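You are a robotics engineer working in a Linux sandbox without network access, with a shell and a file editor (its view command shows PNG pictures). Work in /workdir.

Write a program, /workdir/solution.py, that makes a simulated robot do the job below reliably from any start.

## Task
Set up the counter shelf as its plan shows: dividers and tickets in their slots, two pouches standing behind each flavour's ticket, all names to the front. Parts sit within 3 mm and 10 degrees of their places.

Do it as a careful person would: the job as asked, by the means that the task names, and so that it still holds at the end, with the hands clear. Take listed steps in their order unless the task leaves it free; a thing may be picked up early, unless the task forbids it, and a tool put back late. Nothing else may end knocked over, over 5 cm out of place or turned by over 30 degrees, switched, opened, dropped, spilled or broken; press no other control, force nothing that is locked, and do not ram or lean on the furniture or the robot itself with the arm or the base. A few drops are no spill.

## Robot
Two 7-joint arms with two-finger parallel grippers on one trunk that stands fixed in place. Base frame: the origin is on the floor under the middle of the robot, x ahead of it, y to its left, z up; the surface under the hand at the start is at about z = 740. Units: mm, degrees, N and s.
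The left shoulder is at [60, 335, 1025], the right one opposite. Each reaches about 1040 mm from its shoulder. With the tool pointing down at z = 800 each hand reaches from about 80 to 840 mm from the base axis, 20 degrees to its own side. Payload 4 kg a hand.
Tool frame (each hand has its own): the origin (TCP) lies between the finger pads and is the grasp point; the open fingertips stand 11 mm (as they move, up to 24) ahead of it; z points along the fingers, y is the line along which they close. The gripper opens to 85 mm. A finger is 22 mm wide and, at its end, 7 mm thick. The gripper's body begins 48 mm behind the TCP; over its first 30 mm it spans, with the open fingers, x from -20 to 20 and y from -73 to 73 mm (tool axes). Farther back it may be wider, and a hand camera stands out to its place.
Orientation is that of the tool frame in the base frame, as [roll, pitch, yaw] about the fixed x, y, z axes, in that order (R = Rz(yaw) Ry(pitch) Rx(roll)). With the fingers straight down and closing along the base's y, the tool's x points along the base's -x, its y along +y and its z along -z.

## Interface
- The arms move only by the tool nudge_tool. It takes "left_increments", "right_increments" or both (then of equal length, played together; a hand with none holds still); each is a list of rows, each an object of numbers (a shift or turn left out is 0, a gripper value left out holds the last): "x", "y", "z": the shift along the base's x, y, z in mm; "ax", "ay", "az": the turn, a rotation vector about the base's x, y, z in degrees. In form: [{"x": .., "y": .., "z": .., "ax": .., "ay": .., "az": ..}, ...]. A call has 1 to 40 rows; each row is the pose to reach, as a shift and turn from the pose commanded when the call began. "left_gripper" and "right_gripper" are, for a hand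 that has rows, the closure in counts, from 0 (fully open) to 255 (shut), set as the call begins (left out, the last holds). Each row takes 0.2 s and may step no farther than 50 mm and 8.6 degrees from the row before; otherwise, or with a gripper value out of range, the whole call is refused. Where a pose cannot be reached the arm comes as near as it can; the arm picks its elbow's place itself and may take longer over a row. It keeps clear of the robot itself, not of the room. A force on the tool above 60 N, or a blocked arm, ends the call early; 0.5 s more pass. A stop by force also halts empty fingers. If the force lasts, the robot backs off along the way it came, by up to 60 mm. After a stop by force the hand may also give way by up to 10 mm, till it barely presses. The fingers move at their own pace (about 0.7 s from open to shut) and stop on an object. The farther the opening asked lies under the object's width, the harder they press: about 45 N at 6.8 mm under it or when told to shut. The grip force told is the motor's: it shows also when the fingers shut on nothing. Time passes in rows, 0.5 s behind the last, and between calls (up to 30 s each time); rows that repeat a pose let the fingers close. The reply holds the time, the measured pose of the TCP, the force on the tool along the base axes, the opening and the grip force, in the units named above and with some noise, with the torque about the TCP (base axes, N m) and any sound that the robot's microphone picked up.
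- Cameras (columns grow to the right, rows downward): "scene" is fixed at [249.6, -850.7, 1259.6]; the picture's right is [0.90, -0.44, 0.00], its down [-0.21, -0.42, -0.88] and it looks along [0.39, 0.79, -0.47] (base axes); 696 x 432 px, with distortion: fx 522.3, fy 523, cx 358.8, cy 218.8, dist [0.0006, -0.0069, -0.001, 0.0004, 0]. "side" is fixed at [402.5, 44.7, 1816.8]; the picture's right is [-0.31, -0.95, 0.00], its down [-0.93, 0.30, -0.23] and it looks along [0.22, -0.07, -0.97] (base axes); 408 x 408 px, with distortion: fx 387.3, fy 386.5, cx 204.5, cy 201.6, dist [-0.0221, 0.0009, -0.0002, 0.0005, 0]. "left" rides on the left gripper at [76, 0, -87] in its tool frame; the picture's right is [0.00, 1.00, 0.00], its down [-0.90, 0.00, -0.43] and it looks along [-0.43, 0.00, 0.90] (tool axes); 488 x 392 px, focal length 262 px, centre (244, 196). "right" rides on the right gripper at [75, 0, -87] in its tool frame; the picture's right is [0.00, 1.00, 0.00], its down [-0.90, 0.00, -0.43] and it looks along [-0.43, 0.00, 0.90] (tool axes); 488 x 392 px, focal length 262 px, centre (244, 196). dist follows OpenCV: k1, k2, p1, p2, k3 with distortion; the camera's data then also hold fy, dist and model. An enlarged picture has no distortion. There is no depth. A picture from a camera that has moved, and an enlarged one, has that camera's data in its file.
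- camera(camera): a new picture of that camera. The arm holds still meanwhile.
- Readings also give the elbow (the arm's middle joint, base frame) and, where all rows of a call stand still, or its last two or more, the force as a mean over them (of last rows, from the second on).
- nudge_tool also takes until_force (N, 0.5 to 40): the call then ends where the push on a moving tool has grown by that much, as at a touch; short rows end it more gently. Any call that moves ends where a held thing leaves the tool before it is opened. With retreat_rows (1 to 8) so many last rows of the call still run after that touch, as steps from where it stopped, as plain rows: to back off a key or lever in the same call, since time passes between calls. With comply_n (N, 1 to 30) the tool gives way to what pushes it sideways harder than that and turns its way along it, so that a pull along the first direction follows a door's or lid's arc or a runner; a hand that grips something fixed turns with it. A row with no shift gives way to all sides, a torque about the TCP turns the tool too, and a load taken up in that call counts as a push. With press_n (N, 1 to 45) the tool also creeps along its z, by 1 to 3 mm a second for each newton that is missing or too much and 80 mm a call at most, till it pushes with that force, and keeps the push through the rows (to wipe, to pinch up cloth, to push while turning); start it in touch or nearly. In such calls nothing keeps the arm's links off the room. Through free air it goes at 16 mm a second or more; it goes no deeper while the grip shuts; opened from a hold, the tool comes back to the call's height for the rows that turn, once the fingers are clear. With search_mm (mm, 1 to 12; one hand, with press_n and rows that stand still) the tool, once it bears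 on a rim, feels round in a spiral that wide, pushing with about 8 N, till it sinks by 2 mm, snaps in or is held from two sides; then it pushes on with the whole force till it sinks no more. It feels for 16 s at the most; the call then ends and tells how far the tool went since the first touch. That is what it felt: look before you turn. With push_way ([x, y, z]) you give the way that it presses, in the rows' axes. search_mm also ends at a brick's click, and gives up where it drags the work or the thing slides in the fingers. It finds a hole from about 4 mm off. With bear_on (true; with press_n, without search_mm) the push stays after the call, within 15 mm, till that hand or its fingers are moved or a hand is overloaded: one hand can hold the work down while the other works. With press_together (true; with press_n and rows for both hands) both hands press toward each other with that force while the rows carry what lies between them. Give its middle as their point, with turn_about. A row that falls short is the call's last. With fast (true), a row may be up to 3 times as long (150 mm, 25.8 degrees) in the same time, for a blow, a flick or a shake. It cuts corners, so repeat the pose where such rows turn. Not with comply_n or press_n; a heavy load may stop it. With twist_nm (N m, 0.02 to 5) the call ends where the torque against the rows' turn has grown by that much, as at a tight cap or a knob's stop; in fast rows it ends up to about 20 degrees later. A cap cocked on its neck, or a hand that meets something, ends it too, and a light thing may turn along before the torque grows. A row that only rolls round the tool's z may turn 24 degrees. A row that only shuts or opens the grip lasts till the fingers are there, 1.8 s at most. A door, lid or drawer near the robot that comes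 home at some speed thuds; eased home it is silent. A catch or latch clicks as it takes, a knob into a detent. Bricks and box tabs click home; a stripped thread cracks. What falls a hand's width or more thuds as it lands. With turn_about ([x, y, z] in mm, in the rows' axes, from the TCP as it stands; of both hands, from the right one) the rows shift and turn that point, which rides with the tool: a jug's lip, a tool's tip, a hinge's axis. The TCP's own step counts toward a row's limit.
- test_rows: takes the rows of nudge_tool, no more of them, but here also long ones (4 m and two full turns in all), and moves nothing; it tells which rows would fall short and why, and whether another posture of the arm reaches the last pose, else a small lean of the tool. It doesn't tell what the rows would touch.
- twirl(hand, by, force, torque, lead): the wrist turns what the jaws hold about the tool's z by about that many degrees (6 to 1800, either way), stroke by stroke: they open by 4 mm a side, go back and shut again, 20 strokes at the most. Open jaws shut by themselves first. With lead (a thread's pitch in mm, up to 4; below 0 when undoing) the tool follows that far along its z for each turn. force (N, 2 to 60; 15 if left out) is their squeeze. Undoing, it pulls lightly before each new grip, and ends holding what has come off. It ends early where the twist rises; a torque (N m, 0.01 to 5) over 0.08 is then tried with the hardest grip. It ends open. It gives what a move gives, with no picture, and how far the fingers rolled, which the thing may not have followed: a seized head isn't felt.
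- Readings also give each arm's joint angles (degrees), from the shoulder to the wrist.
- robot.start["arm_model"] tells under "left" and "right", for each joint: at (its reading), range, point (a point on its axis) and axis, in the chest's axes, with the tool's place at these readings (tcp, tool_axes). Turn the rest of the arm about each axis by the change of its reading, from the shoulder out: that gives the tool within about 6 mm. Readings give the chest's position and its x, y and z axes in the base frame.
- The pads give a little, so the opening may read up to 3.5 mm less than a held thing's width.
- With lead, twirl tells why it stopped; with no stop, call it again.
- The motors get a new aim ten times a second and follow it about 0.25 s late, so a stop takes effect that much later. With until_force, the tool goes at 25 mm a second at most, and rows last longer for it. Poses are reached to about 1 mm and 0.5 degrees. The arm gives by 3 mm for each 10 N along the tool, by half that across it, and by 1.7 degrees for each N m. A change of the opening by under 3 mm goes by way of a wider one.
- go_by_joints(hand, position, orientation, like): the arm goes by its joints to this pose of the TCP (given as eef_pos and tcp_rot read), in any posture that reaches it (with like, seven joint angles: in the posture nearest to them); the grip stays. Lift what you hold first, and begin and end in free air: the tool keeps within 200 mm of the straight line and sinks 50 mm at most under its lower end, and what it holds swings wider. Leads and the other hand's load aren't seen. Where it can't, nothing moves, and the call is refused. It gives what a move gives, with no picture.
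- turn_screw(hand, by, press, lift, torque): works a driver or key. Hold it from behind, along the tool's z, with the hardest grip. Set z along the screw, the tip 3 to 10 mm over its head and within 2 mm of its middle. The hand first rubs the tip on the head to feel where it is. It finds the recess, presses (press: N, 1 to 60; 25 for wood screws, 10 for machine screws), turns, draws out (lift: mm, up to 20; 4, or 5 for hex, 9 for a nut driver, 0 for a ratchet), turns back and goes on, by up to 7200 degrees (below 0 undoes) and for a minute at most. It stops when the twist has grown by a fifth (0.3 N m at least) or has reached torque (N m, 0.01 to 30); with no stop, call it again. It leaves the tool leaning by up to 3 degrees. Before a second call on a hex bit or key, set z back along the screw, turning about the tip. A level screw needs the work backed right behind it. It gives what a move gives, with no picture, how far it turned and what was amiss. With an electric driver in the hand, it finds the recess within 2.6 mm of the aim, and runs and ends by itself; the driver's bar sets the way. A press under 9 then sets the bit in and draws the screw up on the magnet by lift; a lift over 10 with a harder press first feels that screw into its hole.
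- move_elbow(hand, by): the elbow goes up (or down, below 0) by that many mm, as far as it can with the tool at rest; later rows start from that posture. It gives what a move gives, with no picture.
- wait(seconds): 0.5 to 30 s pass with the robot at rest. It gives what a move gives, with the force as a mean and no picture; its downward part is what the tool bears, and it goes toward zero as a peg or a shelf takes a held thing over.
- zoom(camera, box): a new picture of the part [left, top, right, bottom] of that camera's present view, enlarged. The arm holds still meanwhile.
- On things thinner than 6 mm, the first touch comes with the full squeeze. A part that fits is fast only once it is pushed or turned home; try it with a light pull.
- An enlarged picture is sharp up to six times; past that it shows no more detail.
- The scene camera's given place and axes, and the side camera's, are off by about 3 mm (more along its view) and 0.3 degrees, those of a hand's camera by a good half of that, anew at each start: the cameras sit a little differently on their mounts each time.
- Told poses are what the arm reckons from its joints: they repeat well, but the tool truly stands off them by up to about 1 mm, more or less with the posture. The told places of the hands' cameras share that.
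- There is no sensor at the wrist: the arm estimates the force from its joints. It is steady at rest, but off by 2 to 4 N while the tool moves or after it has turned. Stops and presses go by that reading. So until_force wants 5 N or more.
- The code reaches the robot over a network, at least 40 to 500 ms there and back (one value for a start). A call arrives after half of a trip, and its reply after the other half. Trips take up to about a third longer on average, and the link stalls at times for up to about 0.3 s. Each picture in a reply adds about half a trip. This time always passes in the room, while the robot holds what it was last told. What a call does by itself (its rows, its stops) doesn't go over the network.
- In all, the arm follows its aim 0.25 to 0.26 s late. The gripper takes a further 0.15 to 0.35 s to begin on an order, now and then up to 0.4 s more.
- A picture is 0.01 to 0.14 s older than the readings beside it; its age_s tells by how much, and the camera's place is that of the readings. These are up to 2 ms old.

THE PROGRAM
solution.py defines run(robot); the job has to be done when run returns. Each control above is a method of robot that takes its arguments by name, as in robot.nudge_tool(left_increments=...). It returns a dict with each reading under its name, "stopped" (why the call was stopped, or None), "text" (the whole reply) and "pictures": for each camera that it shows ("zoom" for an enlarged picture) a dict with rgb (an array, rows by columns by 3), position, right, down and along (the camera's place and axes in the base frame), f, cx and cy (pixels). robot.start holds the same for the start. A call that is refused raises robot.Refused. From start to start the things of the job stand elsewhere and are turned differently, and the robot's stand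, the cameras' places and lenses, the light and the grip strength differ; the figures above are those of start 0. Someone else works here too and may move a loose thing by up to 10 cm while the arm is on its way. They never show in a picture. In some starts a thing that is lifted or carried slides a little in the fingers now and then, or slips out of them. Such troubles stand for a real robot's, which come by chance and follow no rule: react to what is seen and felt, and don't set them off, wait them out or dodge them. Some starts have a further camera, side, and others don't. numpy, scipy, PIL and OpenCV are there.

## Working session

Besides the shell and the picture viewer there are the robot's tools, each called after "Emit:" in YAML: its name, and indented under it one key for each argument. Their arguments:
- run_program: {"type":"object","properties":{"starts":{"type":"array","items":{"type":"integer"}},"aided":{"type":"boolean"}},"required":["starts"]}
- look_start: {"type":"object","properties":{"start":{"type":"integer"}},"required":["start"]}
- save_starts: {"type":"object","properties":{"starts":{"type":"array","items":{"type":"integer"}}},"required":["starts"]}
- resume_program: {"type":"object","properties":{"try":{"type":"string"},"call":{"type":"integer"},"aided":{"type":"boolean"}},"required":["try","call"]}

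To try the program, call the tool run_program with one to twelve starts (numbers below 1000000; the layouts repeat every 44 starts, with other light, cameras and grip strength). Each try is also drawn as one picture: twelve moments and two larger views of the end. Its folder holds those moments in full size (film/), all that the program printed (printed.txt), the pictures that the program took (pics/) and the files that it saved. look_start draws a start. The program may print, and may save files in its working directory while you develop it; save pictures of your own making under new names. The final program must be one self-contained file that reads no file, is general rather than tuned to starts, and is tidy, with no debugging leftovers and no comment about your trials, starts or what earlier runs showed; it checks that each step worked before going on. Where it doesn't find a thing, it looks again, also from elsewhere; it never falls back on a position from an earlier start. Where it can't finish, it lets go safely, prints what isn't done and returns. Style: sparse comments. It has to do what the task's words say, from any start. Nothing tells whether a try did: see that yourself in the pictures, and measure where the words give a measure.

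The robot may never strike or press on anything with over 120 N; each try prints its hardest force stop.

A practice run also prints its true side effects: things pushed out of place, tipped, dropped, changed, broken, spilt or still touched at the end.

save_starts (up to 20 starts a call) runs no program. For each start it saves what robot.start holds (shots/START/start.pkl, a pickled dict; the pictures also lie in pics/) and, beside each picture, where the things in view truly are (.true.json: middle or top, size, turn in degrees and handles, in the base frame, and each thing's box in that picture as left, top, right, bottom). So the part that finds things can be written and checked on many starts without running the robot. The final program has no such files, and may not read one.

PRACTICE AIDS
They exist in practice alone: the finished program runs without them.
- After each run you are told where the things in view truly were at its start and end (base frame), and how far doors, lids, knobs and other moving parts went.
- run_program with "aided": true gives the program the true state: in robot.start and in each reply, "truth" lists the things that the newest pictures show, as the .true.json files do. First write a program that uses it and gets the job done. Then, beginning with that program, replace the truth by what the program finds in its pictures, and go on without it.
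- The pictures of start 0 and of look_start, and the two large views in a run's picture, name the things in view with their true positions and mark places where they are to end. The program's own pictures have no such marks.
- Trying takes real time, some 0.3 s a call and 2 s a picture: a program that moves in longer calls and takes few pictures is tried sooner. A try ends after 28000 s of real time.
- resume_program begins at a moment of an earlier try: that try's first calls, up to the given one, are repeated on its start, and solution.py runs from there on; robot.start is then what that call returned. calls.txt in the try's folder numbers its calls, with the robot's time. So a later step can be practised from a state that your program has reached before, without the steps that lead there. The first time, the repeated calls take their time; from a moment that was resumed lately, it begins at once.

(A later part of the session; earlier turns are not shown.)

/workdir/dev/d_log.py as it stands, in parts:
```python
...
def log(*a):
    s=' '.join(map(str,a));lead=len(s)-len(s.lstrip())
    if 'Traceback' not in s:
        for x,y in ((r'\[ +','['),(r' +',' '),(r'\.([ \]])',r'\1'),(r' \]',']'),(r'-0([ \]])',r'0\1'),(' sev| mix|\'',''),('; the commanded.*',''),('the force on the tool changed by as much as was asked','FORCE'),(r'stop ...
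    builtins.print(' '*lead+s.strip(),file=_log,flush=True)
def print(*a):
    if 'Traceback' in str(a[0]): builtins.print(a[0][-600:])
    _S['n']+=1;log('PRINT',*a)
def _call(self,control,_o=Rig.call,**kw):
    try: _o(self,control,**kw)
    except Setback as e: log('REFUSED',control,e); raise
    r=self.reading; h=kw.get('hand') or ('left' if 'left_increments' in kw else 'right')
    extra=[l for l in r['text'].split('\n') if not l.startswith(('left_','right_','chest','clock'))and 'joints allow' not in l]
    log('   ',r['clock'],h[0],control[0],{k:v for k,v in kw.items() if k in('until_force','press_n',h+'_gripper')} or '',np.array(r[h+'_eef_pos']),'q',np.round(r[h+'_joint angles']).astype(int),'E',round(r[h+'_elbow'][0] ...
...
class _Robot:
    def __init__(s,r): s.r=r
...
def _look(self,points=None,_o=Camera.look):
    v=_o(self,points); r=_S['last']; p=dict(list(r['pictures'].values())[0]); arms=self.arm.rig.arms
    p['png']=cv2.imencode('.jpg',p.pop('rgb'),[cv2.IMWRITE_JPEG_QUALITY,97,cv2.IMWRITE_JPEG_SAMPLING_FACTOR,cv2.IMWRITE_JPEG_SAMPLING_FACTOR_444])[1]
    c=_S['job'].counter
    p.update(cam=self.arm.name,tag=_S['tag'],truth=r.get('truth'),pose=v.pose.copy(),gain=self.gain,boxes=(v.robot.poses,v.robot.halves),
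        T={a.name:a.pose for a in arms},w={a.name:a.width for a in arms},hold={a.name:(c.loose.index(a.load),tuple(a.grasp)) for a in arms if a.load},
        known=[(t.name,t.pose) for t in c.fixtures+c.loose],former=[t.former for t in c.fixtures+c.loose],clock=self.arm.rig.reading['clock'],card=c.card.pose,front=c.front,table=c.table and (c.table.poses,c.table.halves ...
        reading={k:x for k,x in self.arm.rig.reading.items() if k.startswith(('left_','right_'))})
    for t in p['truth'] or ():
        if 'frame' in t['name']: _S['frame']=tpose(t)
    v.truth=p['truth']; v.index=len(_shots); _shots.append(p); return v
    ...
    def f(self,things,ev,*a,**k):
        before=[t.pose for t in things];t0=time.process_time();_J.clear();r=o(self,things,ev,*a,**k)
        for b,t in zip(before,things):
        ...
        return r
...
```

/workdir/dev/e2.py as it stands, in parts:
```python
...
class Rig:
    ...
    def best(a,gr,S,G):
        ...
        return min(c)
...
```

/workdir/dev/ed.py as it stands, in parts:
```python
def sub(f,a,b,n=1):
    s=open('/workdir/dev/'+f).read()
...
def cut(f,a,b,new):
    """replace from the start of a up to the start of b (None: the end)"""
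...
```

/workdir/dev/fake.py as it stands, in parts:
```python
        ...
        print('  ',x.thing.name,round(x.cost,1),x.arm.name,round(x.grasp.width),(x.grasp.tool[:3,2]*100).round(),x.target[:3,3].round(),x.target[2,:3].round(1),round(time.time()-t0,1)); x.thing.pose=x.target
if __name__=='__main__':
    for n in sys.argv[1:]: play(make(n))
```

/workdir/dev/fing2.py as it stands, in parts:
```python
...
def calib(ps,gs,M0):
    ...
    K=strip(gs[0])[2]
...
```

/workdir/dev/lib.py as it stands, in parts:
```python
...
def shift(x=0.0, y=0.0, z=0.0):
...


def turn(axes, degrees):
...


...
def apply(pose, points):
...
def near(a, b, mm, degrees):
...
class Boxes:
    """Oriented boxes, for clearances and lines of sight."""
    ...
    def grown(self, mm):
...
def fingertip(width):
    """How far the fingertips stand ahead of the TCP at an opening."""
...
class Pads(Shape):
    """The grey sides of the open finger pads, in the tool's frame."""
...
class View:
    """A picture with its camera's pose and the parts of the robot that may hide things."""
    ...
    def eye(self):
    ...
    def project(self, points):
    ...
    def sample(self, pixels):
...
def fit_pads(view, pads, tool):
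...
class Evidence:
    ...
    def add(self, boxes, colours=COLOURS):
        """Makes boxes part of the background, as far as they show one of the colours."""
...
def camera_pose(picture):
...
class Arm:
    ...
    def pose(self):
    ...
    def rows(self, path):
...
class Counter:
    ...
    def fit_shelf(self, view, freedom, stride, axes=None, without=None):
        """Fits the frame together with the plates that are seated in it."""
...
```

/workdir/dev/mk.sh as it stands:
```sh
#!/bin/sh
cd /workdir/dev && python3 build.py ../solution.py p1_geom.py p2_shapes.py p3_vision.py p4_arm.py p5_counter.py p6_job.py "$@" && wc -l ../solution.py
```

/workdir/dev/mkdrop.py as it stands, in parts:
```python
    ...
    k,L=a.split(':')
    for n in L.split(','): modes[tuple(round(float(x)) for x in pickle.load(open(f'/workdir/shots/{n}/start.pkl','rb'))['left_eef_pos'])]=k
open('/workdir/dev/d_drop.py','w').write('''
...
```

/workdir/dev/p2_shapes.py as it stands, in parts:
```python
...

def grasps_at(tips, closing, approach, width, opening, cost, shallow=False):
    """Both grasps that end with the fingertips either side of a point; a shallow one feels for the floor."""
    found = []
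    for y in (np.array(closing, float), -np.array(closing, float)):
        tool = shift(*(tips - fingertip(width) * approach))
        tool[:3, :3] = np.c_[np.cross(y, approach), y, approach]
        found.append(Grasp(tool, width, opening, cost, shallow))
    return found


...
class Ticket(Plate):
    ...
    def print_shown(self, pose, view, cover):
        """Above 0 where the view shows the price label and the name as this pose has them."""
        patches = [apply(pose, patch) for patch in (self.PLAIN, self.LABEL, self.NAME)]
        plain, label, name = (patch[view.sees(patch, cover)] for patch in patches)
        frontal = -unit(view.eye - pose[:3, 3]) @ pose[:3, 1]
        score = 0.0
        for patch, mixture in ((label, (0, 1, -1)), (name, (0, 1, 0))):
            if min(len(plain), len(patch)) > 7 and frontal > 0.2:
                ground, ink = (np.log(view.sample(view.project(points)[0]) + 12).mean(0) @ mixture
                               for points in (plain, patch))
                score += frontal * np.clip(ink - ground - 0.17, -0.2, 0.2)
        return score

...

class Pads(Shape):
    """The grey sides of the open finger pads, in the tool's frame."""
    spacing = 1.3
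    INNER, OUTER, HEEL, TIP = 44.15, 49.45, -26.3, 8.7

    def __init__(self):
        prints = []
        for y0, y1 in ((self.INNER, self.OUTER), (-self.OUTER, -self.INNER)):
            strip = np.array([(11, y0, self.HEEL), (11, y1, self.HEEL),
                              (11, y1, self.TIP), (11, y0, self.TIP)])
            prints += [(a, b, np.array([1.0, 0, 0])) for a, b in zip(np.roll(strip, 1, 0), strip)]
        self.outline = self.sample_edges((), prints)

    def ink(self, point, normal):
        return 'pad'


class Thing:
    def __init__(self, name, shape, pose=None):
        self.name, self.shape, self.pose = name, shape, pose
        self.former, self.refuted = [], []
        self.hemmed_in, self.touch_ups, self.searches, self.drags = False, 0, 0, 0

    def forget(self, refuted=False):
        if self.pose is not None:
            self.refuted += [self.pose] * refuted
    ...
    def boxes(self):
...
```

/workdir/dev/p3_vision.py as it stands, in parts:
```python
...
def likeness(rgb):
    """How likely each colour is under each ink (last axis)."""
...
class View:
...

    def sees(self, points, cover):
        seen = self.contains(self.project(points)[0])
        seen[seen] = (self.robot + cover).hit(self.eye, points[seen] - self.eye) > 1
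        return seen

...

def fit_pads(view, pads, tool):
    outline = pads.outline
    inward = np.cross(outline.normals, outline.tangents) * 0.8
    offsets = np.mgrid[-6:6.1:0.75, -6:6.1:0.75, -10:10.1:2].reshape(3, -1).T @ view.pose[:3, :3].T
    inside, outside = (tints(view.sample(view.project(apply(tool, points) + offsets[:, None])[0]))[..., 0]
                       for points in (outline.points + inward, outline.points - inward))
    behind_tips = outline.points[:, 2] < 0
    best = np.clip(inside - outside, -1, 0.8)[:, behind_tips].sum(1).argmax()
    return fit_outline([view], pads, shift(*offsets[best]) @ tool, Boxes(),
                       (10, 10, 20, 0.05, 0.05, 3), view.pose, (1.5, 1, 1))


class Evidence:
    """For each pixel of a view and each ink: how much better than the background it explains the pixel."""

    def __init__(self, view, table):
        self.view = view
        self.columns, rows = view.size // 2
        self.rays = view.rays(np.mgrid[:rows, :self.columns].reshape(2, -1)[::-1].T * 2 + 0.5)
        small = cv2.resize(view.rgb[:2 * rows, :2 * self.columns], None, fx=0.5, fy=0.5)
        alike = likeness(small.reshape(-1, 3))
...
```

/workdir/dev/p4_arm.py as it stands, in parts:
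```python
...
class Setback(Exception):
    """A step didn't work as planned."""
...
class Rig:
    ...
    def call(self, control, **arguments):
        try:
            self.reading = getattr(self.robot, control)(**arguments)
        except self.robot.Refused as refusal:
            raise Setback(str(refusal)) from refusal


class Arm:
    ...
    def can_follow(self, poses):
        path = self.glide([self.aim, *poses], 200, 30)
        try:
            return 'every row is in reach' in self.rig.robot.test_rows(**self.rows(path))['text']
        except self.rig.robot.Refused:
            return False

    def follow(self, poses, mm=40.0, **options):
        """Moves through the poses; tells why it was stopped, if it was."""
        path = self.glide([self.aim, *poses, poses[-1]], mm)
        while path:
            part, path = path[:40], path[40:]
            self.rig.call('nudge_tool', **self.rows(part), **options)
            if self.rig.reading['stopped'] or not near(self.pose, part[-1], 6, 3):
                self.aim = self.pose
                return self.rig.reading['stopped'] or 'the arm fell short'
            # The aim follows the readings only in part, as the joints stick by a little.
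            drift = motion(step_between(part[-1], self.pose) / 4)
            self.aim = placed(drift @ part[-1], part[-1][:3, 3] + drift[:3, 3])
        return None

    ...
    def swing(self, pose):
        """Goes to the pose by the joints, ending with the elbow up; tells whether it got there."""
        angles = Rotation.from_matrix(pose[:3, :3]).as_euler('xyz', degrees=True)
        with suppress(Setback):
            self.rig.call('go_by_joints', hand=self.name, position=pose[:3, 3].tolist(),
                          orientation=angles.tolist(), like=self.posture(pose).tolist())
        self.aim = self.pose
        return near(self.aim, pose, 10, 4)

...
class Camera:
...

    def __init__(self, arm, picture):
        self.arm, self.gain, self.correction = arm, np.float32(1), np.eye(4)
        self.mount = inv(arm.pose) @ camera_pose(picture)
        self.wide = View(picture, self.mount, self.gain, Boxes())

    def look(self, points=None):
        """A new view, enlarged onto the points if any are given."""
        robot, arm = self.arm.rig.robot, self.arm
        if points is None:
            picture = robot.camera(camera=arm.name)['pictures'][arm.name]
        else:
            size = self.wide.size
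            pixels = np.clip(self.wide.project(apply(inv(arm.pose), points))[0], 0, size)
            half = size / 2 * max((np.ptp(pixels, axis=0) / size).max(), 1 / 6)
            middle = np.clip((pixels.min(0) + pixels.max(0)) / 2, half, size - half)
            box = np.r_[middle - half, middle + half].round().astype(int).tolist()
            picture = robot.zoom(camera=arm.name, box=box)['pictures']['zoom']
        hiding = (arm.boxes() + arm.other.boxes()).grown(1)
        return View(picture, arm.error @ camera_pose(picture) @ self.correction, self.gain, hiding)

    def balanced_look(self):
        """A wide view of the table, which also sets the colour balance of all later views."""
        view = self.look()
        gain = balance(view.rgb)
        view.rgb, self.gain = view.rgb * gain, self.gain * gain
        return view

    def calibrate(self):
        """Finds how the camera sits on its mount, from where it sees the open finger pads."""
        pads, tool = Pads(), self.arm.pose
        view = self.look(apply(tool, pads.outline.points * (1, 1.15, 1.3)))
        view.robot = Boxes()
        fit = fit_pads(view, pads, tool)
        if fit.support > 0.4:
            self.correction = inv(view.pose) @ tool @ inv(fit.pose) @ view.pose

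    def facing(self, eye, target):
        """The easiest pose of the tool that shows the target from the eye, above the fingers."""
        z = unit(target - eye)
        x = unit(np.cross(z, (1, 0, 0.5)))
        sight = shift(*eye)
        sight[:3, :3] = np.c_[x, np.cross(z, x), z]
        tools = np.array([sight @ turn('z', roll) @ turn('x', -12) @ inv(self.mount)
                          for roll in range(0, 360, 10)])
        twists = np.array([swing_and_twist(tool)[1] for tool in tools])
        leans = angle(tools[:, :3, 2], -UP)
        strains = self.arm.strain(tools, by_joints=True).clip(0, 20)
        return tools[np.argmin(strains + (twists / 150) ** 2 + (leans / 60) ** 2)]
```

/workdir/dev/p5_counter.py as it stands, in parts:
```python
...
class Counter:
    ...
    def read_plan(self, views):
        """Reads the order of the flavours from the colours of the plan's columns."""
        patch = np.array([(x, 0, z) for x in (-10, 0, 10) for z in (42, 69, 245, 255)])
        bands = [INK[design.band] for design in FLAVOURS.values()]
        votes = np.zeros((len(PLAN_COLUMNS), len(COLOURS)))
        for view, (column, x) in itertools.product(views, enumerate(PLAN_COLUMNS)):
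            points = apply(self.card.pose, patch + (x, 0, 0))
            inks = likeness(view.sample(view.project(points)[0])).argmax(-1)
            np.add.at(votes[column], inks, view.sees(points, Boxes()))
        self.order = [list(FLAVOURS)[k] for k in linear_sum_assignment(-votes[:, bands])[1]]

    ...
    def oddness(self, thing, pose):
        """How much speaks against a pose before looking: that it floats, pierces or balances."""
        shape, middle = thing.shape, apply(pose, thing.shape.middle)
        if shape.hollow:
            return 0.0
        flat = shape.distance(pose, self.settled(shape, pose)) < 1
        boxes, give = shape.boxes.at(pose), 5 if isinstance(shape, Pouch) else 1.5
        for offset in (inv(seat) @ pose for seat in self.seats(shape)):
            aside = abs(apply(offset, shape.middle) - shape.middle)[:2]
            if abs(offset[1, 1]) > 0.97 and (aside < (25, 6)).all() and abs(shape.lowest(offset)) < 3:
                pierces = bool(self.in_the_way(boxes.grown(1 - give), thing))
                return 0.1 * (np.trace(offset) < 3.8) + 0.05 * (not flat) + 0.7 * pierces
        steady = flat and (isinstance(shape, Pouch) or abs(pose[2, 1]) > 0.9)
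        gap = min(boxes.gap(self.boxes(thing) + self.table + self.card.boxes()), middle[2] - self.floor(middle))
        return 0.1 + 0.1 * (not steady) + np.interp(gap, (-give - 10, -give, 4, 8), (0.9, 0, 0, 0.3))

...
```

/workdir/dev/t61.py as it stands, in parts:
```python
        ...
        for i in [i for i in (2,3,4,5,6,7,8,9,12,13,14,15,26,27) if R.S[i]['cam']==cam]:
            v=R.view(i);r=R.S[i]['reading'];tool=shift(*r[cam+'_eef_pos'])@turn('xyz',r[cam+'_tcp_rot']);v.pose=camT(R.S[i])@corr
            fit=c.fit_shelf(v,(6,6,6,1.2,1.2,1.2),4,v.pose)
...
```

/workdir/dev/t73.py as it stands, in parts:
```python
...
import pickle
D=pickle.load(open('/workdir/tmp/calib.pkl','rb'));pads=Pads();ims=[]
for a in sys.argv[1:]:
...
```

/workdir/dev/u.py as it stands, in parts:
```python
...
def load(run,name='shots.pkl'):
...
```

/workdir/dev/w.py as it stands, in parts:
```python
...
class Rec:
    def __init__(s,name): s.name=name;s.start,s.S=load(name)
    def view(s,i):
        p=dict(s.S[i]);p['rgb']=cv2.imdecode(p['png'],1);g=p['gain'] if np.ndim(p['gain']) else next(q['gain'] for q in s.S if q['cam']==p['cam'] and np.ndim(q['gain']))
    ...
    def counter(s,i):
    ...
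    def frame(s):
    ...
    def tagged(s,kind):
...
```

View /workdir/tmp/a.png

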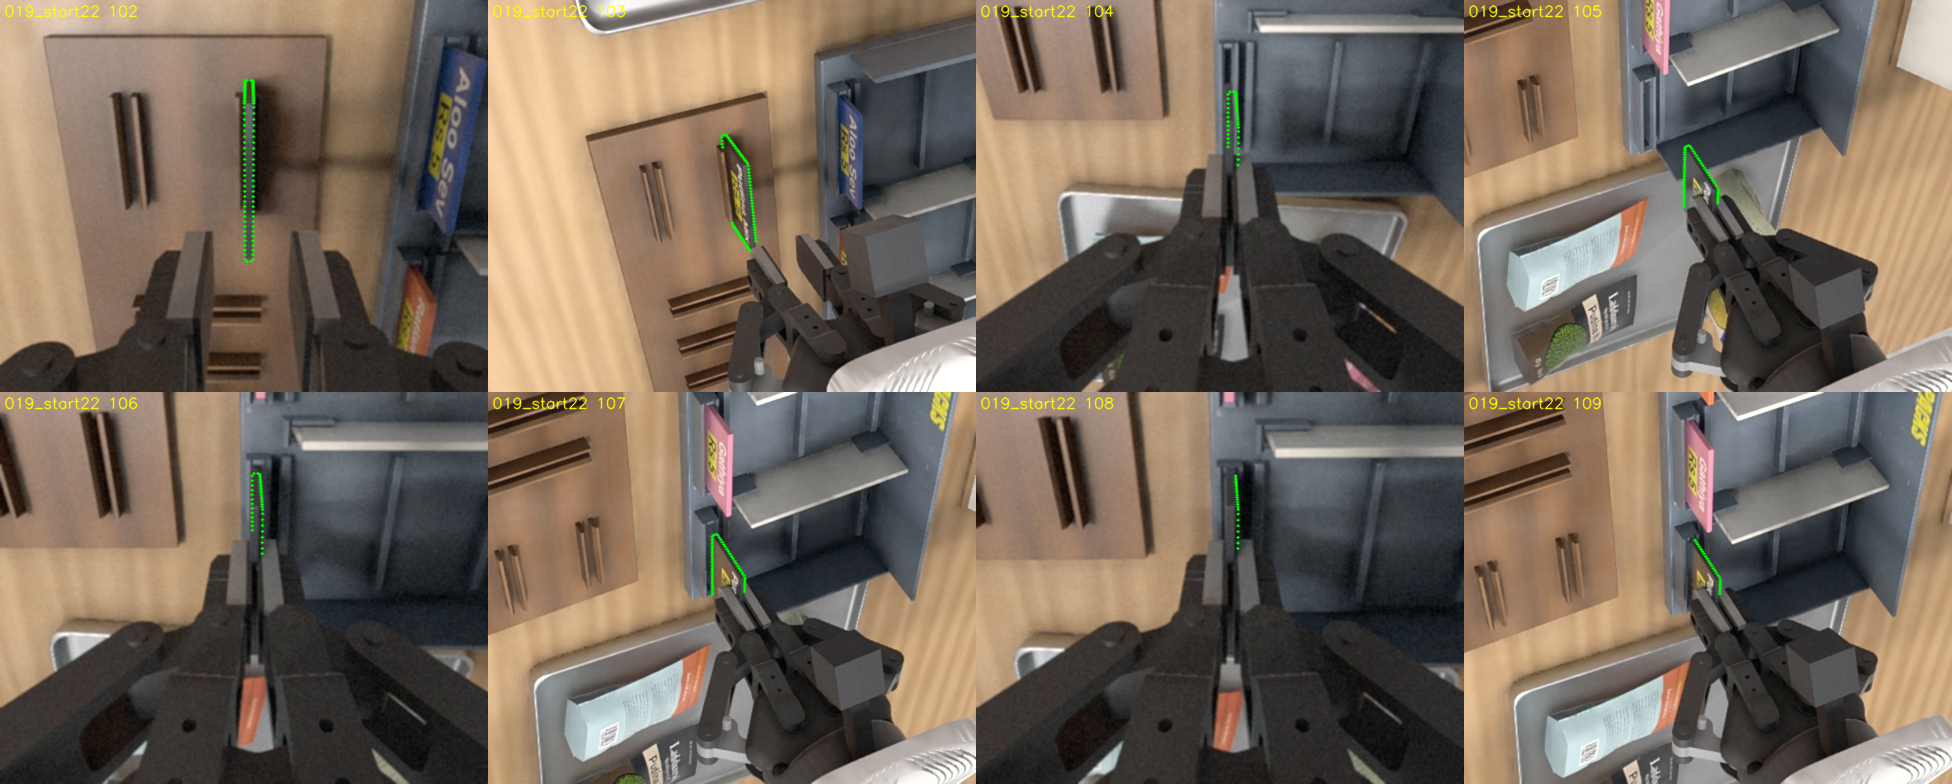

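```bash
cd /workdir/dev; cat > t74.py <<'EOF'
from w import *
import pickle
D=pickle.load(open('/workdir/tmp/calib.pkl','rb'));U={}
for n,(S,_) in D.items(): U[n.split('start')[1]]=S
def edges(width,q):
    h,t=width/2,fingertip(width)
    E=(((11,q[0],-35),(11,q[0],-5),(0,1,0)),((11,q[1],-35),(11,q[1],-14),(0,-1,0)),((11,2.5,q[2]),(11,6,q[2]),(0,0,1)),
       ((-7,0,q[3]),(7,0,q[3]),(0,0,1.5)),((q[4],0,-30),(q[4],0,-7),(-1.5,0,0)))
    if width<30: E=E[:3]
    R=[(np.multiply(np.add(p,(0,h,t)),(1,s,1)),np.multiply(w,(1,s,1)),k) for k,(a,b,w) in enumerate(E) for p in np.linspace(a,b,20 if k!=2 else 8) for s in(1,-1)]
    return map(np.array,zip(*R))
def con(v,tool,P,W,off,d):
    a,b=(v.sample(v.project(apply(tool,P+s*d*W+off[:,None]))[0]).mean(-1) for s in(1,-1))
    return np.tanh((a-b)/50)
def fit(v,tool,width,q):
    P,W,K=edges(width,q);best=np.zeros(3)
    for step in(1.2,.5,.2,.08):
        off=best+step*np.mgrid[-6:7,-6:7,-6:7].reshape(3,-1).T
        c=con(v,tool,P,W,off,max(step,.5)).mean(1);best=off[c.argmax()]
    res=[]
    for k in range(K.max()+1):
        s=np.arange(-1.5,1.5,.03);w=W[K==k]/norm(W[K==k][0]);sg=np.sign(w[0].sum())
        res.append(sg*s[np.argmax([con(v,tool,P[K==k]+x*w,W[K==k],best[None],.5).sum() for x in s])])
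    return best,c.max(),np.array(res)
q=[1.55,6.85,-37.3,0.2,-11]
if __name__=='__main__':
  if len(sys.argv)>1: q=eval(sys.argv[1])
  A=[];pads=Pads()
  for n,S in U.items():
    out=[]
    for p in S[:2]:
        p=dict(p);p['rgb']=cv2.imdecode(p['png'],1);v=View(p,camera_pose(p),np.float32(1),Boxes());tool=p['T'][p['cam']]
        b,c,res=fit(v,tool,85.2,q);f=fit_pads(v,pads,tool);old=(inv(tool)@f.pose)[:3,3];A.append(np.r_[b,res,b-old])
        out.append('%s %.2f %s d %s'%(p['cam'][0],c,b.round(1),(b-old).round(1)))
    print(n,*out)
  print(np.mean(A,0),np.median(A,0),np.std(A,0),sep='\n')
EOF
python3 t74.py
```

```text
0 l 0.63 [2.5 0.  0.3] d [ 0.2 -0.  -0.1] r 0.67 [ 1.1  1.7 -2.3] d [ 0.1 -0.1 -0.1]
1 l 0.69 [ 1.3 -1.   0.5] d [0.1 0.  0.1] r 0.72 [0.2 1.1 1.3] d [ 0.1  0.  -0.2]
2 l 0.66 [-0.3 -0.6 -1. ] d [ 0.1  0.1 -0. ] r 0.57 [-0.2  0.8  1.1] d [ 0.1  0.1 -0.1]
3 l 0.72 [ 1.2  0.  -1.1] d [0.1 0.  0. ] r 0.66 [-0.2 -0.5  1.1] d [0.1 0.1 0.6]
4 l 0.67 [ 3.1 -0.3 -2.8] d [ 0.1  0.  -0.2] r 0.74 [-2.3 -2.5  2.7] d [ 0.1 -0.   0. ]
5 l 0.72 [ 0.1  0.6 -0.2] d [ 0.2  0.  -0.1] r 0.70 [-0.2 -0.7  4.4] d [ 0.2 -0.  -0.1]
6 l 0.70 [ 2.1 -1.1 -2.6] d [ 0.2 -0.1  0.7] r 0.62 [ 0.2 -0.7 -1.8] d [ 0.1 -0.  -0.1]
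7 l 0.62 [-2.2 -0.8  0. ] d [ 0.1 -0.  -0.3] r 0.78 [-0.6  0.4  3.3] d [ 0.2 -0.   0. ]
8 l 0.69 [-0.8 -1.3  1.2] d [ 0.1 -0.1  0. ] r 0.65 [-0.9 -0.1  4.6] d [ 0.2 -0.1 -0.1]
9 l 0.68 [-2.  -1.5 -0.5] d [ 0.2  0.  -0. ] r 0.80 [0.1 0.  1.8] d [ 1.1  0.8 -1.1]
10 l 0.66 [-1.9  1.3  1.5] d [ 0.1 -0.1  0.5] r 0.68 [-0.9 -0.4  4.6] d [ 0.2 -0.  -0.1]
11 l 0.68 [ 2.7  1.2 -1.4] d [ 0.1 -0.  -0.1] r 0.67 [0.4 0.4 3.1] d [0.1 0.  0.1]
12 l 0.74 [-2.5  2.1  2.2] d [ 0.1 -0.   0. ] r 0.73 [ 0.4 -1.   0.8] d [ 0.1  0.  -0. ]
13 l 0.67 [ 0.7 -0.5  0.2] d [ 0.2  0.1 -0.1] r 0.60 [ 0.8 -1.4  0.3] d [ 0.1  0.  -0. ]
14 l 0.68 [ 2.5  0.7 -0.7] d [0.1 0.1 0. ] r 0.76 [ 0.7 -0.7  0.4] d [ 0.2 -0.1  0. ]
15 l 0.57 [ 1.1 -1.3 -4.4] d [0.2 0.1 0.1] r 0.58 [ 0.3  0.5 -0.5] d [ 0.1  0.  -0. ]
16 l 0.63 [-1.1 -0.4  0.8] d [ 0.2 -0.  -0.2] r 0.67 [ 3.5  0.3 -1.3] d [ 0.1 -0.1 -0.1]
17 l 0.69 [-1.1  0.   1.6] d [ 0.2  0.  -0.1] r 0.72 [ 1.2  2.4 -0.1] d [ 0.1 -0.   0.3]
20 l 0.70 [ 0.7 -0.4 -1.5] d [ 0.2 -0.1 -0.2] r 0.73 [-0.2  1.8 -0.5] d [ 0.1  0.  -0. ]
21 l 0.75 [-0.8 -0.8  3. ] d [ 0.1 -0.   0.6] r 0.69 [-1.2  0.4 -0.4] d [0.2 0.  0.2]
18 l 0.59 [-2.   0.1  1.9] d [ 0.2  0.1 -0.2] r 0.70 [-1.   0.5  4.1] d [ 0.1  0.  -0.1]
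19 l 0.69 [ 0.3  0.1 -2.4] d [ 0.2 -0.  -0.2] r 0.71 [ 0.2 -0.4  0.9] d [ 0.2  0.  -0.2]
22 l 0.65 [ 1.3 -0.9 -0.7] d [ 0.1 -0.1 -0.2] r 0.62 [2.5 1.8 1.5] d [ 0.1  0.  -0.1]
23 l 0.64 [-0.4 -0.2 -1.8] d [0.1 0.  0.1] r 0.72 [-1.3  2.3 -0.6] d [ 0.1  0.  -0. ]
24 l 0.70 [ 1.4 -0.7 -2. ] d [0.1 0.  0. ] r 0.72 [-0.8 -0.4  1.4] d [ 1.1  0.8 -0.9]
25 l 0.73 [-0.3  1.6  0.1] d [ 0.1 -0.1 -0.2] r 0.63 [-2.2  1.1  1.9] d [ 0.1  0.  -0.3]
26 l 0.76 [ 1.7 -1.2 -3.1] d [ 0.1  0.  -0.1] r 0.73 [-0.1 -1.4 -3. ] d [ 0.1 -0.1 -0. ]
[ 0.13  0.    0.29 -0.01 -0.15  0.09 -0.13  0.27  0.17  0.02 -0.05]
[ 0.12 -0.14  0.25  0.   -0.15  0.06 -0.12  0.27  0.14  0.   -0.06]
[1.44 1.07 2.05 0.05 0.03 0.1  0.08 0.09 0.19 0.16 0.28]
```

```bash
cd /workdir/dev; python3 t74.py "[1.55,6.7,-37.25,0.05,-10.75]" | tail -3; cat > t75.py <<'EOF'
from t74 import *
q=[1.55,6.7,-37.25,0.05,-10.75]
for n in sys.argv[1:]:
    R=Rec(n);B={};out={'left':[],'right':[]}
    for i in [0,1]+[i for i in R.tagged('load') if R.S[i]['w'][R.S[i]['cam']]<5][:24:2]:
        p=dict(R.S[i]);p['rgb']=cv2.imdecode(p['png'],1);v=View(p,camera_pose(p),np.float32(1),Boxes());h=p['cam'];r=p['reading'];tool=shift(*r[h+'_eef_pos'])@turn('xyz',r[h+'_tcp_rot'])
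        if i<2: B[h]=fit(v,tool,85.2,q)[0];continue
        P,W,K=edges(p['w'][h],q);s=np.arange(-2,2,.05);e=[]
        for sg in(1,-1):
            m=(K<2)&(P[:,1]*sg>0);e.append(s[con(v,tool,P[m],W[m],B[h]+np.outer(s,(0,1,0)),.5).sum(1).argmax()])
        out[h].append('%d:%.1f/%.1f'%(i,np.mean(e),e[0]-e[1]))
    for h in out: print(n,h[0],B[h],*out[h])
EOF
python3 t75.py 019_start22 019_start24 019_start10 019_start25 019_start26 019_start23 015_start12 015_start17
```

```text
[ 0.15  0.    0.3  -0.03 -0.01  0.02  0.02  0.    0.19  0.02 -0.04]
[ 0.2  -0.14  0.21 -0.03 -0.    0.    0.03 -0.    0.16  0.   -0.06]
[1.44 1.06 2.05 0.05 0.03 0.08 0.08 0.09 0.2  0.15 0.28]
019_start22 l [ 1.32 -0.82 -0.7 ] 32:-0.1/-1.0 36:0.2/-1.0 70:0.5/-1.0 80:0.7/-1.1 84:0.3/-1.0
019_start22 r [2.6  1.82 1.42] 46:-1.6/-0.9 56:-1.6/-0.7 60:-1.4/-1.2 94:-1.3/-0.8 104:-1.5/-0.9 108:-1.2/-1.1 112:-1.1/-0.9
019_start24 l [ 1.48 -0.7  -2.1 ] 32:0.5/-0.8 36:0.4/-0.8 70:0.1/-0.9
019_start24 r [-0.78 -0.42  1.36] 46:1.7/-0.5 56:1.3/-0.7 60:1.5/-0.8 80:1.7/-0.6 84:1.6/-0.8 88:1.6/-0.8 92:1.4/-0.8 102:1.5/-0.8 142:1.5/-1.0
019_start10 l [-1.82  1.32  1.6 ] 32:0.6/-1.0 36:0.6/-0.8 46:0.9/-0.9 70:0.4/-1.0 80:0.7/-1.0 84:0.7/-0.9
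019_start10 r [-0.92 -0.38  4.72] 56:1.1/-0.9 60:1.5/-0.8 94:1.4/-1.0 104:1.2/-1.1 108:1.4/-1.1 112:1.4/-1.1
019_start25 l [-0.2   1.58  0.04] 32:-0.8/-0.6 36:-1.0/-0.6 70:-0.7/-0.7 80:-0.4/-0.6 84:-0.6/-0.6
019_start25 r [-2.18  1.12  1.9 ] 46:-1.7/-0.4 56:-1.8/-0.4 60:-1.5/-1.1 94:-0.6/-0.3 104:-0.6/-0.3 108:-0.8/-0.4
019_start26 l [ 1.78 -1.2  -3.18] 32:1.0/-0.8 36:0.8/-0.7 46:1.2/-0.7 70:0.6/-0.7 80:0.5/-0.8 84:0.7/-0.9
019_start26 r [-0.12 -1.4  -2.9 ] 56:1.8/-0.4 60:1.9/-0.2 94:1.5/-0.7 104:1.3/-0.9 108:1.1/-1.0 112:1.3/-0.9
019_start23 l [-0.38 -0.2  -1.82] 62:0.3/-0.6 66:0.6/-0.6 126:0.3/-0.6 268:0.1/-0.4 272:0.3/-0.4 340:0.4/-0.7 344:0.7/-0.8
019_start23 r [-1.32  2.28 -0.58] 282:0.2/-0.6 462:1.3/-0.7 472:1.2/-0.7 476:1.3/-0.7
015_start12 l [-2.48  2.1   2.2 ] 32:0.5/-1.1 36:0.0/-1.0 70:0.5/-1.0 80:0.4/-1.0 84:0.4/-1.0
015_start12 r [ 0.38 -1.    0.9 ] 46:1.1/-1.1 56:0.9/-1.1 60:1.1/-1.0 94:0.2/-1.0
015_start17 l [-1.08  0.    1.7 ] 32:-0.5/-0.8 36:-0.7/-0.7 46:-0.3/-0.7 88:0.4/-0.8 92:-0.5/-0.8 102:0.3/-0.7 106:-0.2/-0.8
015_start17 r [ 1.2   2.4  -0.12] 56:-0.8/-0.7 60:-0.7/-0.6 116:0.4/-0.7 126:0.2/-0.8 130:-0.0/-0.8
```

```bash
cd /workdir/dev; sed -e "s/\[i for i in R.tagged('load') if R.S\[i\]\['w'\]\[R.S\[i\]\['cam'\]\]<5\]\[:24:2\]/sorted(R.tagged('at')+R.tagged('load'))[:50]/" -e "s/'%d:%.1f\/%.1f'%(i,np.mean(e),e\[0\]-e\[1\])/'w%d:%.1f'%(p['w'][h],np.mean(e))/" t75.py > t76.py; python3 t76.py 019_start22 019_start25 019_start26
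```

```text
019_start22 l [ 1.32 -0.82 -0.7 ] w20:-0.0 w2:-0.1 w2:0.1 w2:0.2 w20:-0.1 w20:0.2 w2:0.4 w2:0.5 w2:0.3 w20:0.6 w20:0.1 w2:0.7 w2:0.7 w2:0.3 w20:0.3
019_start22 r [2.6  1.82 1.42] w20:-1.6 w2:-1.5 w2:-1.6 w2:-1.5 w20:-1.6 w20:-1.7 w2:-1.6 w2:-1.6 w3:-1.4 w20:-1.8 w20:-1.2 w2:-1.4 w2:-1.3 w2:-1.4 w20:-1.5 w20:-1.1 w2:-1.5 w2:-1.2 w2:-1.2 w2:-1.1 w2:-1.1 w2:-1.4 w2:-1.6 w2:-1.5 w2:-1.5 w2:-1.3 w2:-1.3 w2:-1.3 w2:-1.3 w2:-1.7 w2:-1.2 w2:-1.1 w20:-1.5 w20:-0.5 w2:-0.4
019_start25 l [-0.2   1.58  0.04] w20:-0.8 w2:-0.8 w2:-0.7 w2:-1.0 w20:-1.1 w20:-0.2 w2:-0.3 w2:-0.7 w2:-0.7 w20:-0.6 w20:-0.4 w2:-0.4 w2:-0.5 w2:-0.6 w20:-0.4 w78:-0.9 w67:-0.9 w67:-0.8 w67:-0.7 w79:-0.7 w79:-1.0 w67:-1.2 w67:-0.9 w67:-0.9 w79:-1.0
019_start25 r [-2.18  1.12  1.9 ] w20:-1.8 w2:-1.5 w2:-1.7 w2:-1.8 w20:-1.6 w20:-1.6 w2:-1.8 w2:-1.7 w3:-1.5 w20:-1.6 w20:-0.6 w2:-0.4 w2:-0.6 w2:-0.7 w20:-0.6 w20:-0.6 w2:-0.6 w2:-0.6 w2:-0.8 w20:-0.3 w79:-1.4 w68:-1.7 w68:-1.5 w68:-1.3 w79:-1.4
019_start26 l [ 1.78 -1.2  -3.18] w20:1.3 w2:1.0 w2:0.9 w2:0.8 w20:0.8 w20:1.1 w2:1.0 w2:1.2 w2:1.1 w20:0.6 w20:0.6 w2:0.6 w2:0.6 w2:0.7 w20:0.6 w20:0.5 w2:0.5 w2:0.7 w2:0.7 w20:0.6 w79:1.3 w68:1.1 w68:0.9 w68:0.8 w79:1.0 w79:0.8
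019_start26 r [-0.12 -1.4  -2.9 ] w20:1.8 w2:1.8 w2:1.9 w2:1.9 w20:2.0 w20:1.1 w2:1.4 w2:1.5 w2:1.4 w20:1.5 w20:1.5 w2:1.3 w2:1.4 w2:1.1 w2:1.5 w2:1.3 w2:1.4 w2:1.4 w20:1.3 w78:1.9 w67:1.5 w67:1.7 w67:1.5 w79:1.8
```

```bash
cd /workdir/dev; cat > t77.py <<'EOF'
from t74 import *
q=[1.55,6.7,-37.25,0.05,-10.75]
for n in sys.argv[1:]:
    R=Rec(n)
    for i in [i for i,p in enumerate(R.S) if p['cam']=='right' and (i<2 or p['f']<263 or p['tag'] and p['tag'][2]=='right' and p['tag'][0]=='at')][:11]:
        p=dict(R.S[i]);p['rgb']=cv2.imdecode(p['png'],1);v=View(p,camera_pose(p),np.float32(1),Boxes());h=p['cam'];r=p['reading'];tool=shift(*r[h+'_eef_pos'])@turn('xyz',r[h+'_tcp_rot'])
        b,c,_=fit(v,tool,p['w'][h],q);M=inv(tool)@v.pose
        print(n[-2:],i,'w%d f%d'%(p['w'][h],p['f']),'mount',M[:3,3],Rotation.from_matrix(M[:3,:3]).as_euler('xyz',degrees=True),'fit',b,'%.2f'%c,'true',M[:3,3]-b)
EOF
python3 t77.py 019_start22 019_start26
```

```text
22 1 w85 f326 mount [ 75.75   1.   -86.83] [-25.44  -0.03  90.08] fit [2.6  1.82 1.42] 0.63 true [ 73.15  -0.82 -88.25]
22 3 w85 f261 mount [ 75.23   0.77 -86.38] [-25.45  -0.03  90.07] fit [2.02 1.62 1.86] 0.58 true [ 73.21  -0.85 -88.24]
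22 5 w85 f261 mount [ 74.62   0.77 -86.65] [-25.54  -0.01  90.2 ] fit [1.32 1.48 1.5 ] 0.46 true [ 73.3   -0.71 -88.15]
22 41 w85 f261 mount [ 74.63   0.82 -86.56] [-25.42  -0.06  90.08] fit [1.5  1.58 1.7 ] 0.50 true [ 73.13  -0.76 -88.26]
22 42 w20 f352 mount [ 74.44  -0.65 -86.99] [-25.5   -0.04  90.1 ] fit [1.08 0.2  1.44] 0.51 true [ 73.36  -0.85 -88.43]
22 50 w20 f345 mount [ 74.7   -0.71 -86.45] [-25.49  -0.04  90.11] fit [1.28 0.2  2.04] 0.53 true [ 73.42  -0.91 -88.49]
22 53 w85 f261 mount [ 74.45   0.83 -86.85] [-25.44  -0.    90.1 ] fit [1.4  1.62 1.28] 0.57 true [ 73.05  -0.79 -88.13]
22 54 w20 f356 mount [ 74.23  -0.8  -86.42] [-25.44  -0.02  90.07] fit [1.2  0.12 1.78] 0.48 true [ 73.03  -0.92 -88.2 ]
22 62 w20 f347 mount [ 74.33  -1.16 -86.51] [-25.47   0.05  90.09] fit [ 0.86 -0.12  2.12] 0.55 true [ 73.47  -1.04 -88.63]
22 65 w85 f261 mount [ 74.53   0.78 -86.48] [-25.39  -0.06  90.09] fit [1.58 1.5  1.62] 0.53 true [ 72.95  -0.72 -88.1 ]
22 77 w85 f261 mount [ 74.62   0.8  -86.52] [-25.39  -0.06  90.1 ] fit [1.58 1.5  1.62] 0.54 true [ 73.04  -0.7  -88.14]
26 1 w85 f324 mount [ 74.85  -1.07 -86.67] [-25.55  -0.01  89.93] fit [-0.08 -1.4  -3.1 ] 0.73 true [ 74.93   0.33 -83.57]
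26 3 w85 f261 mount [ 76.41  -0.35 -87.09] [-25.49  -0.    89.84] fit [ 1.62 -0.5  -3.48] 0.64 true [ 74.79   0.15 -83.61]
26 5 w85 f261 mount [ 75.92   0.81 -86.44] [-25.51  -0.07  89.97] fit [ 1.12  0.38 -2.8 ] 0.44 true [ 74.8    0.43 -83.64]
26 41 w85 f261 mount [ 76.08   0.11 -86.86] [-25.53   0.01  89.9 ] fit [ 1.2  -0.12 -3.22] 0.67 true [ 74.88   0.23 -83.64]
26 53 w85 f261 mount [ 76.07   0.2  -86.89] [-25.53   0.01  89.9 ] fit [ 1.2   0.   -3.22] 0.72 true [ 74.87   0.2  -83.67]
26 54 w20 f352 mount [ 75.07   0.66 -86.18] [-25.48  -0.07  89.9 ] fit [-0.3   0.38 -1.68] 0.53 true [ 75.37   0.28 -84.5 ]
26 62 w20 f346 mount [ 74.8    0.8  -86.32] [-25.49   0.03  89.9 ] fit [-0.28  0.7  -2.12] 0.59 true [ 75.08   0.1  -84.2 ]
26 65 w85 f261 mount [ 76.22   0.14 -86.92] [-25.54   0.06  89.9 ] fit [ 1.4  0.  -3.5] 0.68 true [ 74.82   0.14 -83.42]
26 77 w85 f261 mount [ 76.31   0.13 -86.97] [-25.54   0.06  89.9 ] fit [ 1.5   0.   -3.48] 0.68 true [ 74.81   0.13 -83.49]
26 89 w85 f261 mount [ 76.22   0.14 -86.92] [-25.54   0.06  89.9 ] fit [ 1.4  0.  -3.5] 0.70 true [ 74.82   0.14 -83.42]
26 90 w20 f491 mount [ 74.48  -0.19 -86.43] [-25.47   0.07  89.95] fit [-0.1  -0.3  -2.88] 0.61 true [ 74.58   0.11 -83.55]
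```

```bash
cd /workdir/dev; cat > t78.py <<'EOF'
from t74 import *
for n in sys.argv[1:]:
    R=Rec(n);rows=[]
    I=[i for i in R.tagged('load')+R.tagged('at') if norm((R.S[i]['pose']-R.frame())[:2,3])<220];I=sorted(I)[::max(1,len(I)//36)]
    for i in I:
        p=R.S[i];c=R.counter(i);v=R.view(i);h=p['cam'];r=p['reading'];tool=shift(*r[h+'_eef_pos'])@turn('xyz',r[h+'_tcp_rot'])
        f=c.fit_shelf(v,(3,3,3,.01,.01,.3),3,v.pose,c.loose[p['tag'][1]])
        if f.support<.5 or f.count<150: continue
        m=c.frame.pose@inv(f.pose);tip=apply(v.pose,(0,0,180));rows.append((h,camera_pose(p),tool,apply(m,tip)))
    for k,name in((1,'cam'),(2,'tool')):
        A=[];b=[]
        for r in rows:
            Z=np.zeros((3,3));Rm=r[k][:3,:3];A.append(np.c_[np.eye(3),Rm if r[0]=='left' else Z,Z if r[0]=='left' else Rm]);b.append(r[3]-r[k][:3,3])
        A,b=np.vstack(A),np.hstack(b);x=np.linalg.lstsq(A,b,rcond=None)[0]
        print(n,len(rows),name,(A@x-b).reshape(-1,3).std(0))
EOF
python3 t78.py 019_start22 019_start26 019_start10 & python3 t78.py 019_start25 019_start24 019_start19; wait; grep -n "camera\|zoom" /workdir/runs/019_start22/calls.txt | head -3
```

```text
019_start25 64 cam [0.39 0.36 0.36]
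019_start25 64 tool [0.36 0.34 0.4 ]
019_start24 45 cam [0.29 0.34 0.42]
019_start24 45 tool [0.33 0.33 0.46]
019_start19 38 cam [0.35 0.38 0.31]
019_start19 38 tool [0.31 0.4  0.32]
019_start22 37 cam [0.36 0.33 0.34]
019_start22 37 tool [0.3  0.29 0.42]
019_start26 65 cam [0.24 0.2  0.29]
019_start26 65 tool [0.23 0.18 0.31]
019_start10 70 cam [0.55 0.49 0.33]
019_start10 70 tool [0.5  0.52 0.4 ]
1:1 0.6 s zoom
2:2 1.8 s zoom
5:5 28.0 s camera
```

```bash
cd /workdir/dev; cat > e1.py <<'EOF'
from ed import *
cut('p2_shapes.py','class Pads(Shape):','class Thing:','')
sub('p2_shapes.py','''def grasps_at(''','''def pad_edges():
    """Points on the edges of the open finger pads, in the tool's frame, and the ways to their lighter sides."""
    edges = (((11, 44.15, -24), (11, 44.15, 6), (0, 1, 0), 20),
             ((11, 49.3, -24), (11, 49.3, -3), (0, -1, 0), 20),
             ((11, 45, -26.25), (11, 48.5, -26.25), (0, 0, 1), 8),
             ((-7, 42.6, 11.05), (7, 42.6, 11.05), (0, 0, 1.5), 20),
             ((-10.75, 42.6, -19), (-10.75, 42.6, 4), (-1.5, 0, 0), 20))
    pad = np.array([(point, way) for a, b, way, count in edges for point in np.linspace(a, b, count)])
    return np.r_[pad, pad * (1, -1, 1)].transpose(1, 0, 2)


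def grasps_at(''')
cut('p3_vision.py','def fit_pads(','class Evidence:','''def fit_pads(view, tool):
    """How far the open finger pads show off their place, in the tool's frame, and how clearly."""
    points, ways = pad_edges()
    best = np.zeros(3)
    for mm in (1.5, 0.6, 0.25, 0.1):
        offsets = best + mm * np.mgrid[-6:7, -6:7, -6:7].reshape(3, -1).T
        light, dark = (view.colours(apply(tool, points + side * max(mm, 0.5) * ways + offsets[:, None]))
                       for side in (1, -1))
        contrasts = np.tanh((light - dark).mean(-1) / 50).mean(1)
        best = offsets[contrasts.argmax()]
    return best, contrasts.max()


''')
sub('p3_vision.py','''    def sees(self''','''    def colours(self, points):
        return self.sample(self.project(points)[0])

    def sees(self''')
sub('p2_shapes.py','np.log(view.sample(view.project(points)[0]) + 12)','np.log(view.colours(points) + 12)')
sub('p5_counter.py','likeness(view.sample(view.project(points)[0]))','likeness(view.colours(points))')
cut('p4_arm.py','''    def __init__(self, arm, picture):''','''    def balanced_look''','''    def __init__(self, arm, picture):
        self.arm, self.gain = arm, np.float32(1)
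        self.mount = inv(arm.pose) @ camera_pose(picture)
        self.wide = View(picture, self.mount, self.gain, Boxes())

    def look(self, points=None):
        """A new view, enlarged onto the points if any are given."""
        arm = self.arm
        if points is None:
            picture = arm.rig.call('camera', camera=arm.name)['pictures'][arm.name]
        else:
            size = self.wide.size
            pixels = np.clip(self.wide.project(apply(inv(arm.pose), points))[0], 0, size)
            half = size / 2 * max((np.ptp(pixels, axis=0) / size).max(), 1 / 6)
            middle = np.clip((pixels.min(0) + pixels.max(0)) / 2, half, size - half)
            box = np.r_[middle - half, middle + half].round().astype(int).tolist()
            picture = arm.rig.call('zoom', camera=arm.name, box=box)['pictures']['zoom']
        return View(picture, arm.pose @ self.mount, self.gain, (arm.boxes() + arm.other.boxes()).grown(1))

''')
cut('p4_arm.py','''        pads, tool = Pads()''','''    def facing''','''        view = self.look(apply(self.arm.pose, pad_edges()[0] * (1, 1.15, 1.3)))
        offset, contrast = fit_pads(view, self.arm.pose)
        if contrast > 0.3:
            self.mount = shift(*-offset) @ self.mount

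''')
sub('p4_arm.py','''            self.reading = getattr(self.robot, control)(**arguments)
        except self.robot.Refused as refusal:
            raise Setback(str(refusal)) from refusal
''','''            reply = getattr(self.robot, control)(**arguments)
        except self.robot.Refused as refusal:
            raise Setback(str(refusal)) from refusal
        self.reading = {**self.reading, **reply}
        return reply
''')
sub('p4_arm.py','''            self.rig.call('nudge_tool', **self.rows(part), **options)
            if self.rig.reading['stopped'] or not near(self.pose, part[-1], 6, 3):
                self.aim = self.pose
                return self.rig.reading['stopped'] or 'the arm fell short\'''','''            stopped = self.rig.call('nudge_tool', **self.rows(part), **options)['stopped']
            if stopped or not near(self.pose, part[-1], 6, 3):
                self.aim = self.pose
                return stopped or 'the arm fell short\'''')
sub('p4_arm.py','''        try:
            return 'every row is in reach' in self.rig.robot.test_rows(**self.rows(path))['text']
        except self.rig.robot.Refused:
            return False
''','''        with suppress(Setback):
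            return 'every row is in reach' in self.rig.call('test_rows', **self.rows(path))['text']
        return False
''')
sub('d_log.py','''    try: _o(self,control,**kw)
''','''    if control in('camera','zoom','test_rows'):
        r=_o(self,control,**kw)
        if control not in _S: _S[control]=1;log('    KEYS',control,{k:type(v).__name__ for k,v in r.items()})
        return r
    try: reply=_o(self,control,**kw)
''')
sub('d_log.py','''*extra)
Rig''','''*extra)
    return reply
Rig''')
sub('d_log.py',"p.update(cam=","p.update(rigid=1,cam=")
sub('p5_counter.py','abs(offset[1, 1]) > 0.97','abs(offset[1, 1]) > 0.95')
sub('w.py',"s.start,s.S=load(name)\n","""s.start,s.S=load(name);s.rigid()
    def rigid(s):
        import os
        if 'rigid' in s.S[0] or os.environ.get('OLD'): return
        M={}
        for p in s.S[:2]:
            q=dict(p);q['rgb']=cv2.imdecode(p['png'],1);v=View(q,camera_pose(p),np.float32(1),Boxes());t=p['T'][p['cam']];M[p['cam']]=shift(*-fit_pads(v,t)[0])@inv(t)@v.pose
        for p in s.S: p['pose']=p['T'][p['cam']]@M[p['cam']]
""")
EOF
python3 e1.py; cat ev.sh t41.py t42.py; python3 - <<'EOF'
import pickle
s=pickle.load(open('/workdir/shots/3/start.pkl','rb'));print({k:type(v).__name__ for k,v in s.items()})
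EOF
```

```text
export OMP_NUM_THREADS=1 OPENBLAS_NUM_THREADS=1; python3 t41.py ${1}1 "$2" 014_start10 015_start13 015_start16 012_start0 012_start2 & sleep 2; python3 t41.py ${1}2 "$2" 014_start6 015_start17 015_start21 012_start1 012_start3; wait; python3 t42.py $1
# in-frame look_at / look_at_load replay with fresh anchors and a fresh frame
from w import *
import pickle
rows=[];ONLYP=1
exec(sys.argv[2])
for n in sys.argv[3:]:
    R=Rec(n);c=R.counter(5);c.refit_frame([R.view(4),R.view(5)]);F=c.frame.pose
    for kind in ('at','load'):
      for i in R.tagged(kind):
        c=R.counter(i);t=c.loose[R.S[i]['tag'][1]];arm=R.arms(i);c.move_frame(F)
        if kind=='load': t.pose=arm.pose@inv(arm.grasp.tool)
        m=apply(inv(c.frame.pose),t.pose[:3,3])
        if 'pouch' not in t.name and ONLYP or abs(m[0])>170 or not -62<m[1]<60 or m[2]>45 or kind=='load' and m[2]<25: continue
        e0=arm.error,arm.other.error
        try: c.look_at(t,arm) if kind=='at' else c.look_at_load(arm)
        except Setback: print('lost',n,i);continue
        rows.append((n[9:],i,kind,t.name,R.err(i,t)[0],m,e0[0] is not arm.error,e0[1] is not arm.other.error))
pickle.dump(rows,open('/workdir/tmp/fr%s.pkl'%sys.argv[1],'wb'))
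import pickle,sys,numpy as np
np.set_printoptions(precision=2,suppress=True,linewidth=170)
for f in sys.argv[1:]:
  rows=sum((pickle.load(open('/workdir/tmp/fr%s%s.pkl'%(f,k),'rb')) for k in '12'),[]);print('==',f)
  for kind in ('load','at'):
    for k in ('aloo sev pouch','ratlami sev pouch','gathiya pouch','pudina mix pouch','pouch'):
        L=[r for r in rows if r[2]==kind and k in r[3] and np.isfinite(r[4]).all()];E=np.array([r[4] for r in L])
        print(kind,k[:7],len(L),E.mean(0),E.std(0),'anch',np.mean([r[6:] for r in L],0),[(r[0],r[1]) for r in L if abs(r[4][:2]).max()>2] if k!='pouch' else '')
{'stopped': 'NoneType', 'text': 'str', 'clock': 'float', 'left_eef_pos': 'list', 'left_tcp_rot': 'list', 'left_force': 'list', 'left_torque': 'list', 'left_gripper_width': 'float', 'left_gripper_force': 'float', 'left_joint angles': 'list', 'left_elbow': 'list', 'right_eef_pos': 'list', 'right_tcp_rot': 'list', 'right_force': 'list', 'right_torque': 'list', 'right_gripper_width': 'float', 'right_gripper_force': 'float', 'right_joint angles': 'list', 'right_elbow': 'list', 'chest position': 'list', 'chest axes': 'list', 'pictures': 'dict', 'arm_model': 'dict'}
```

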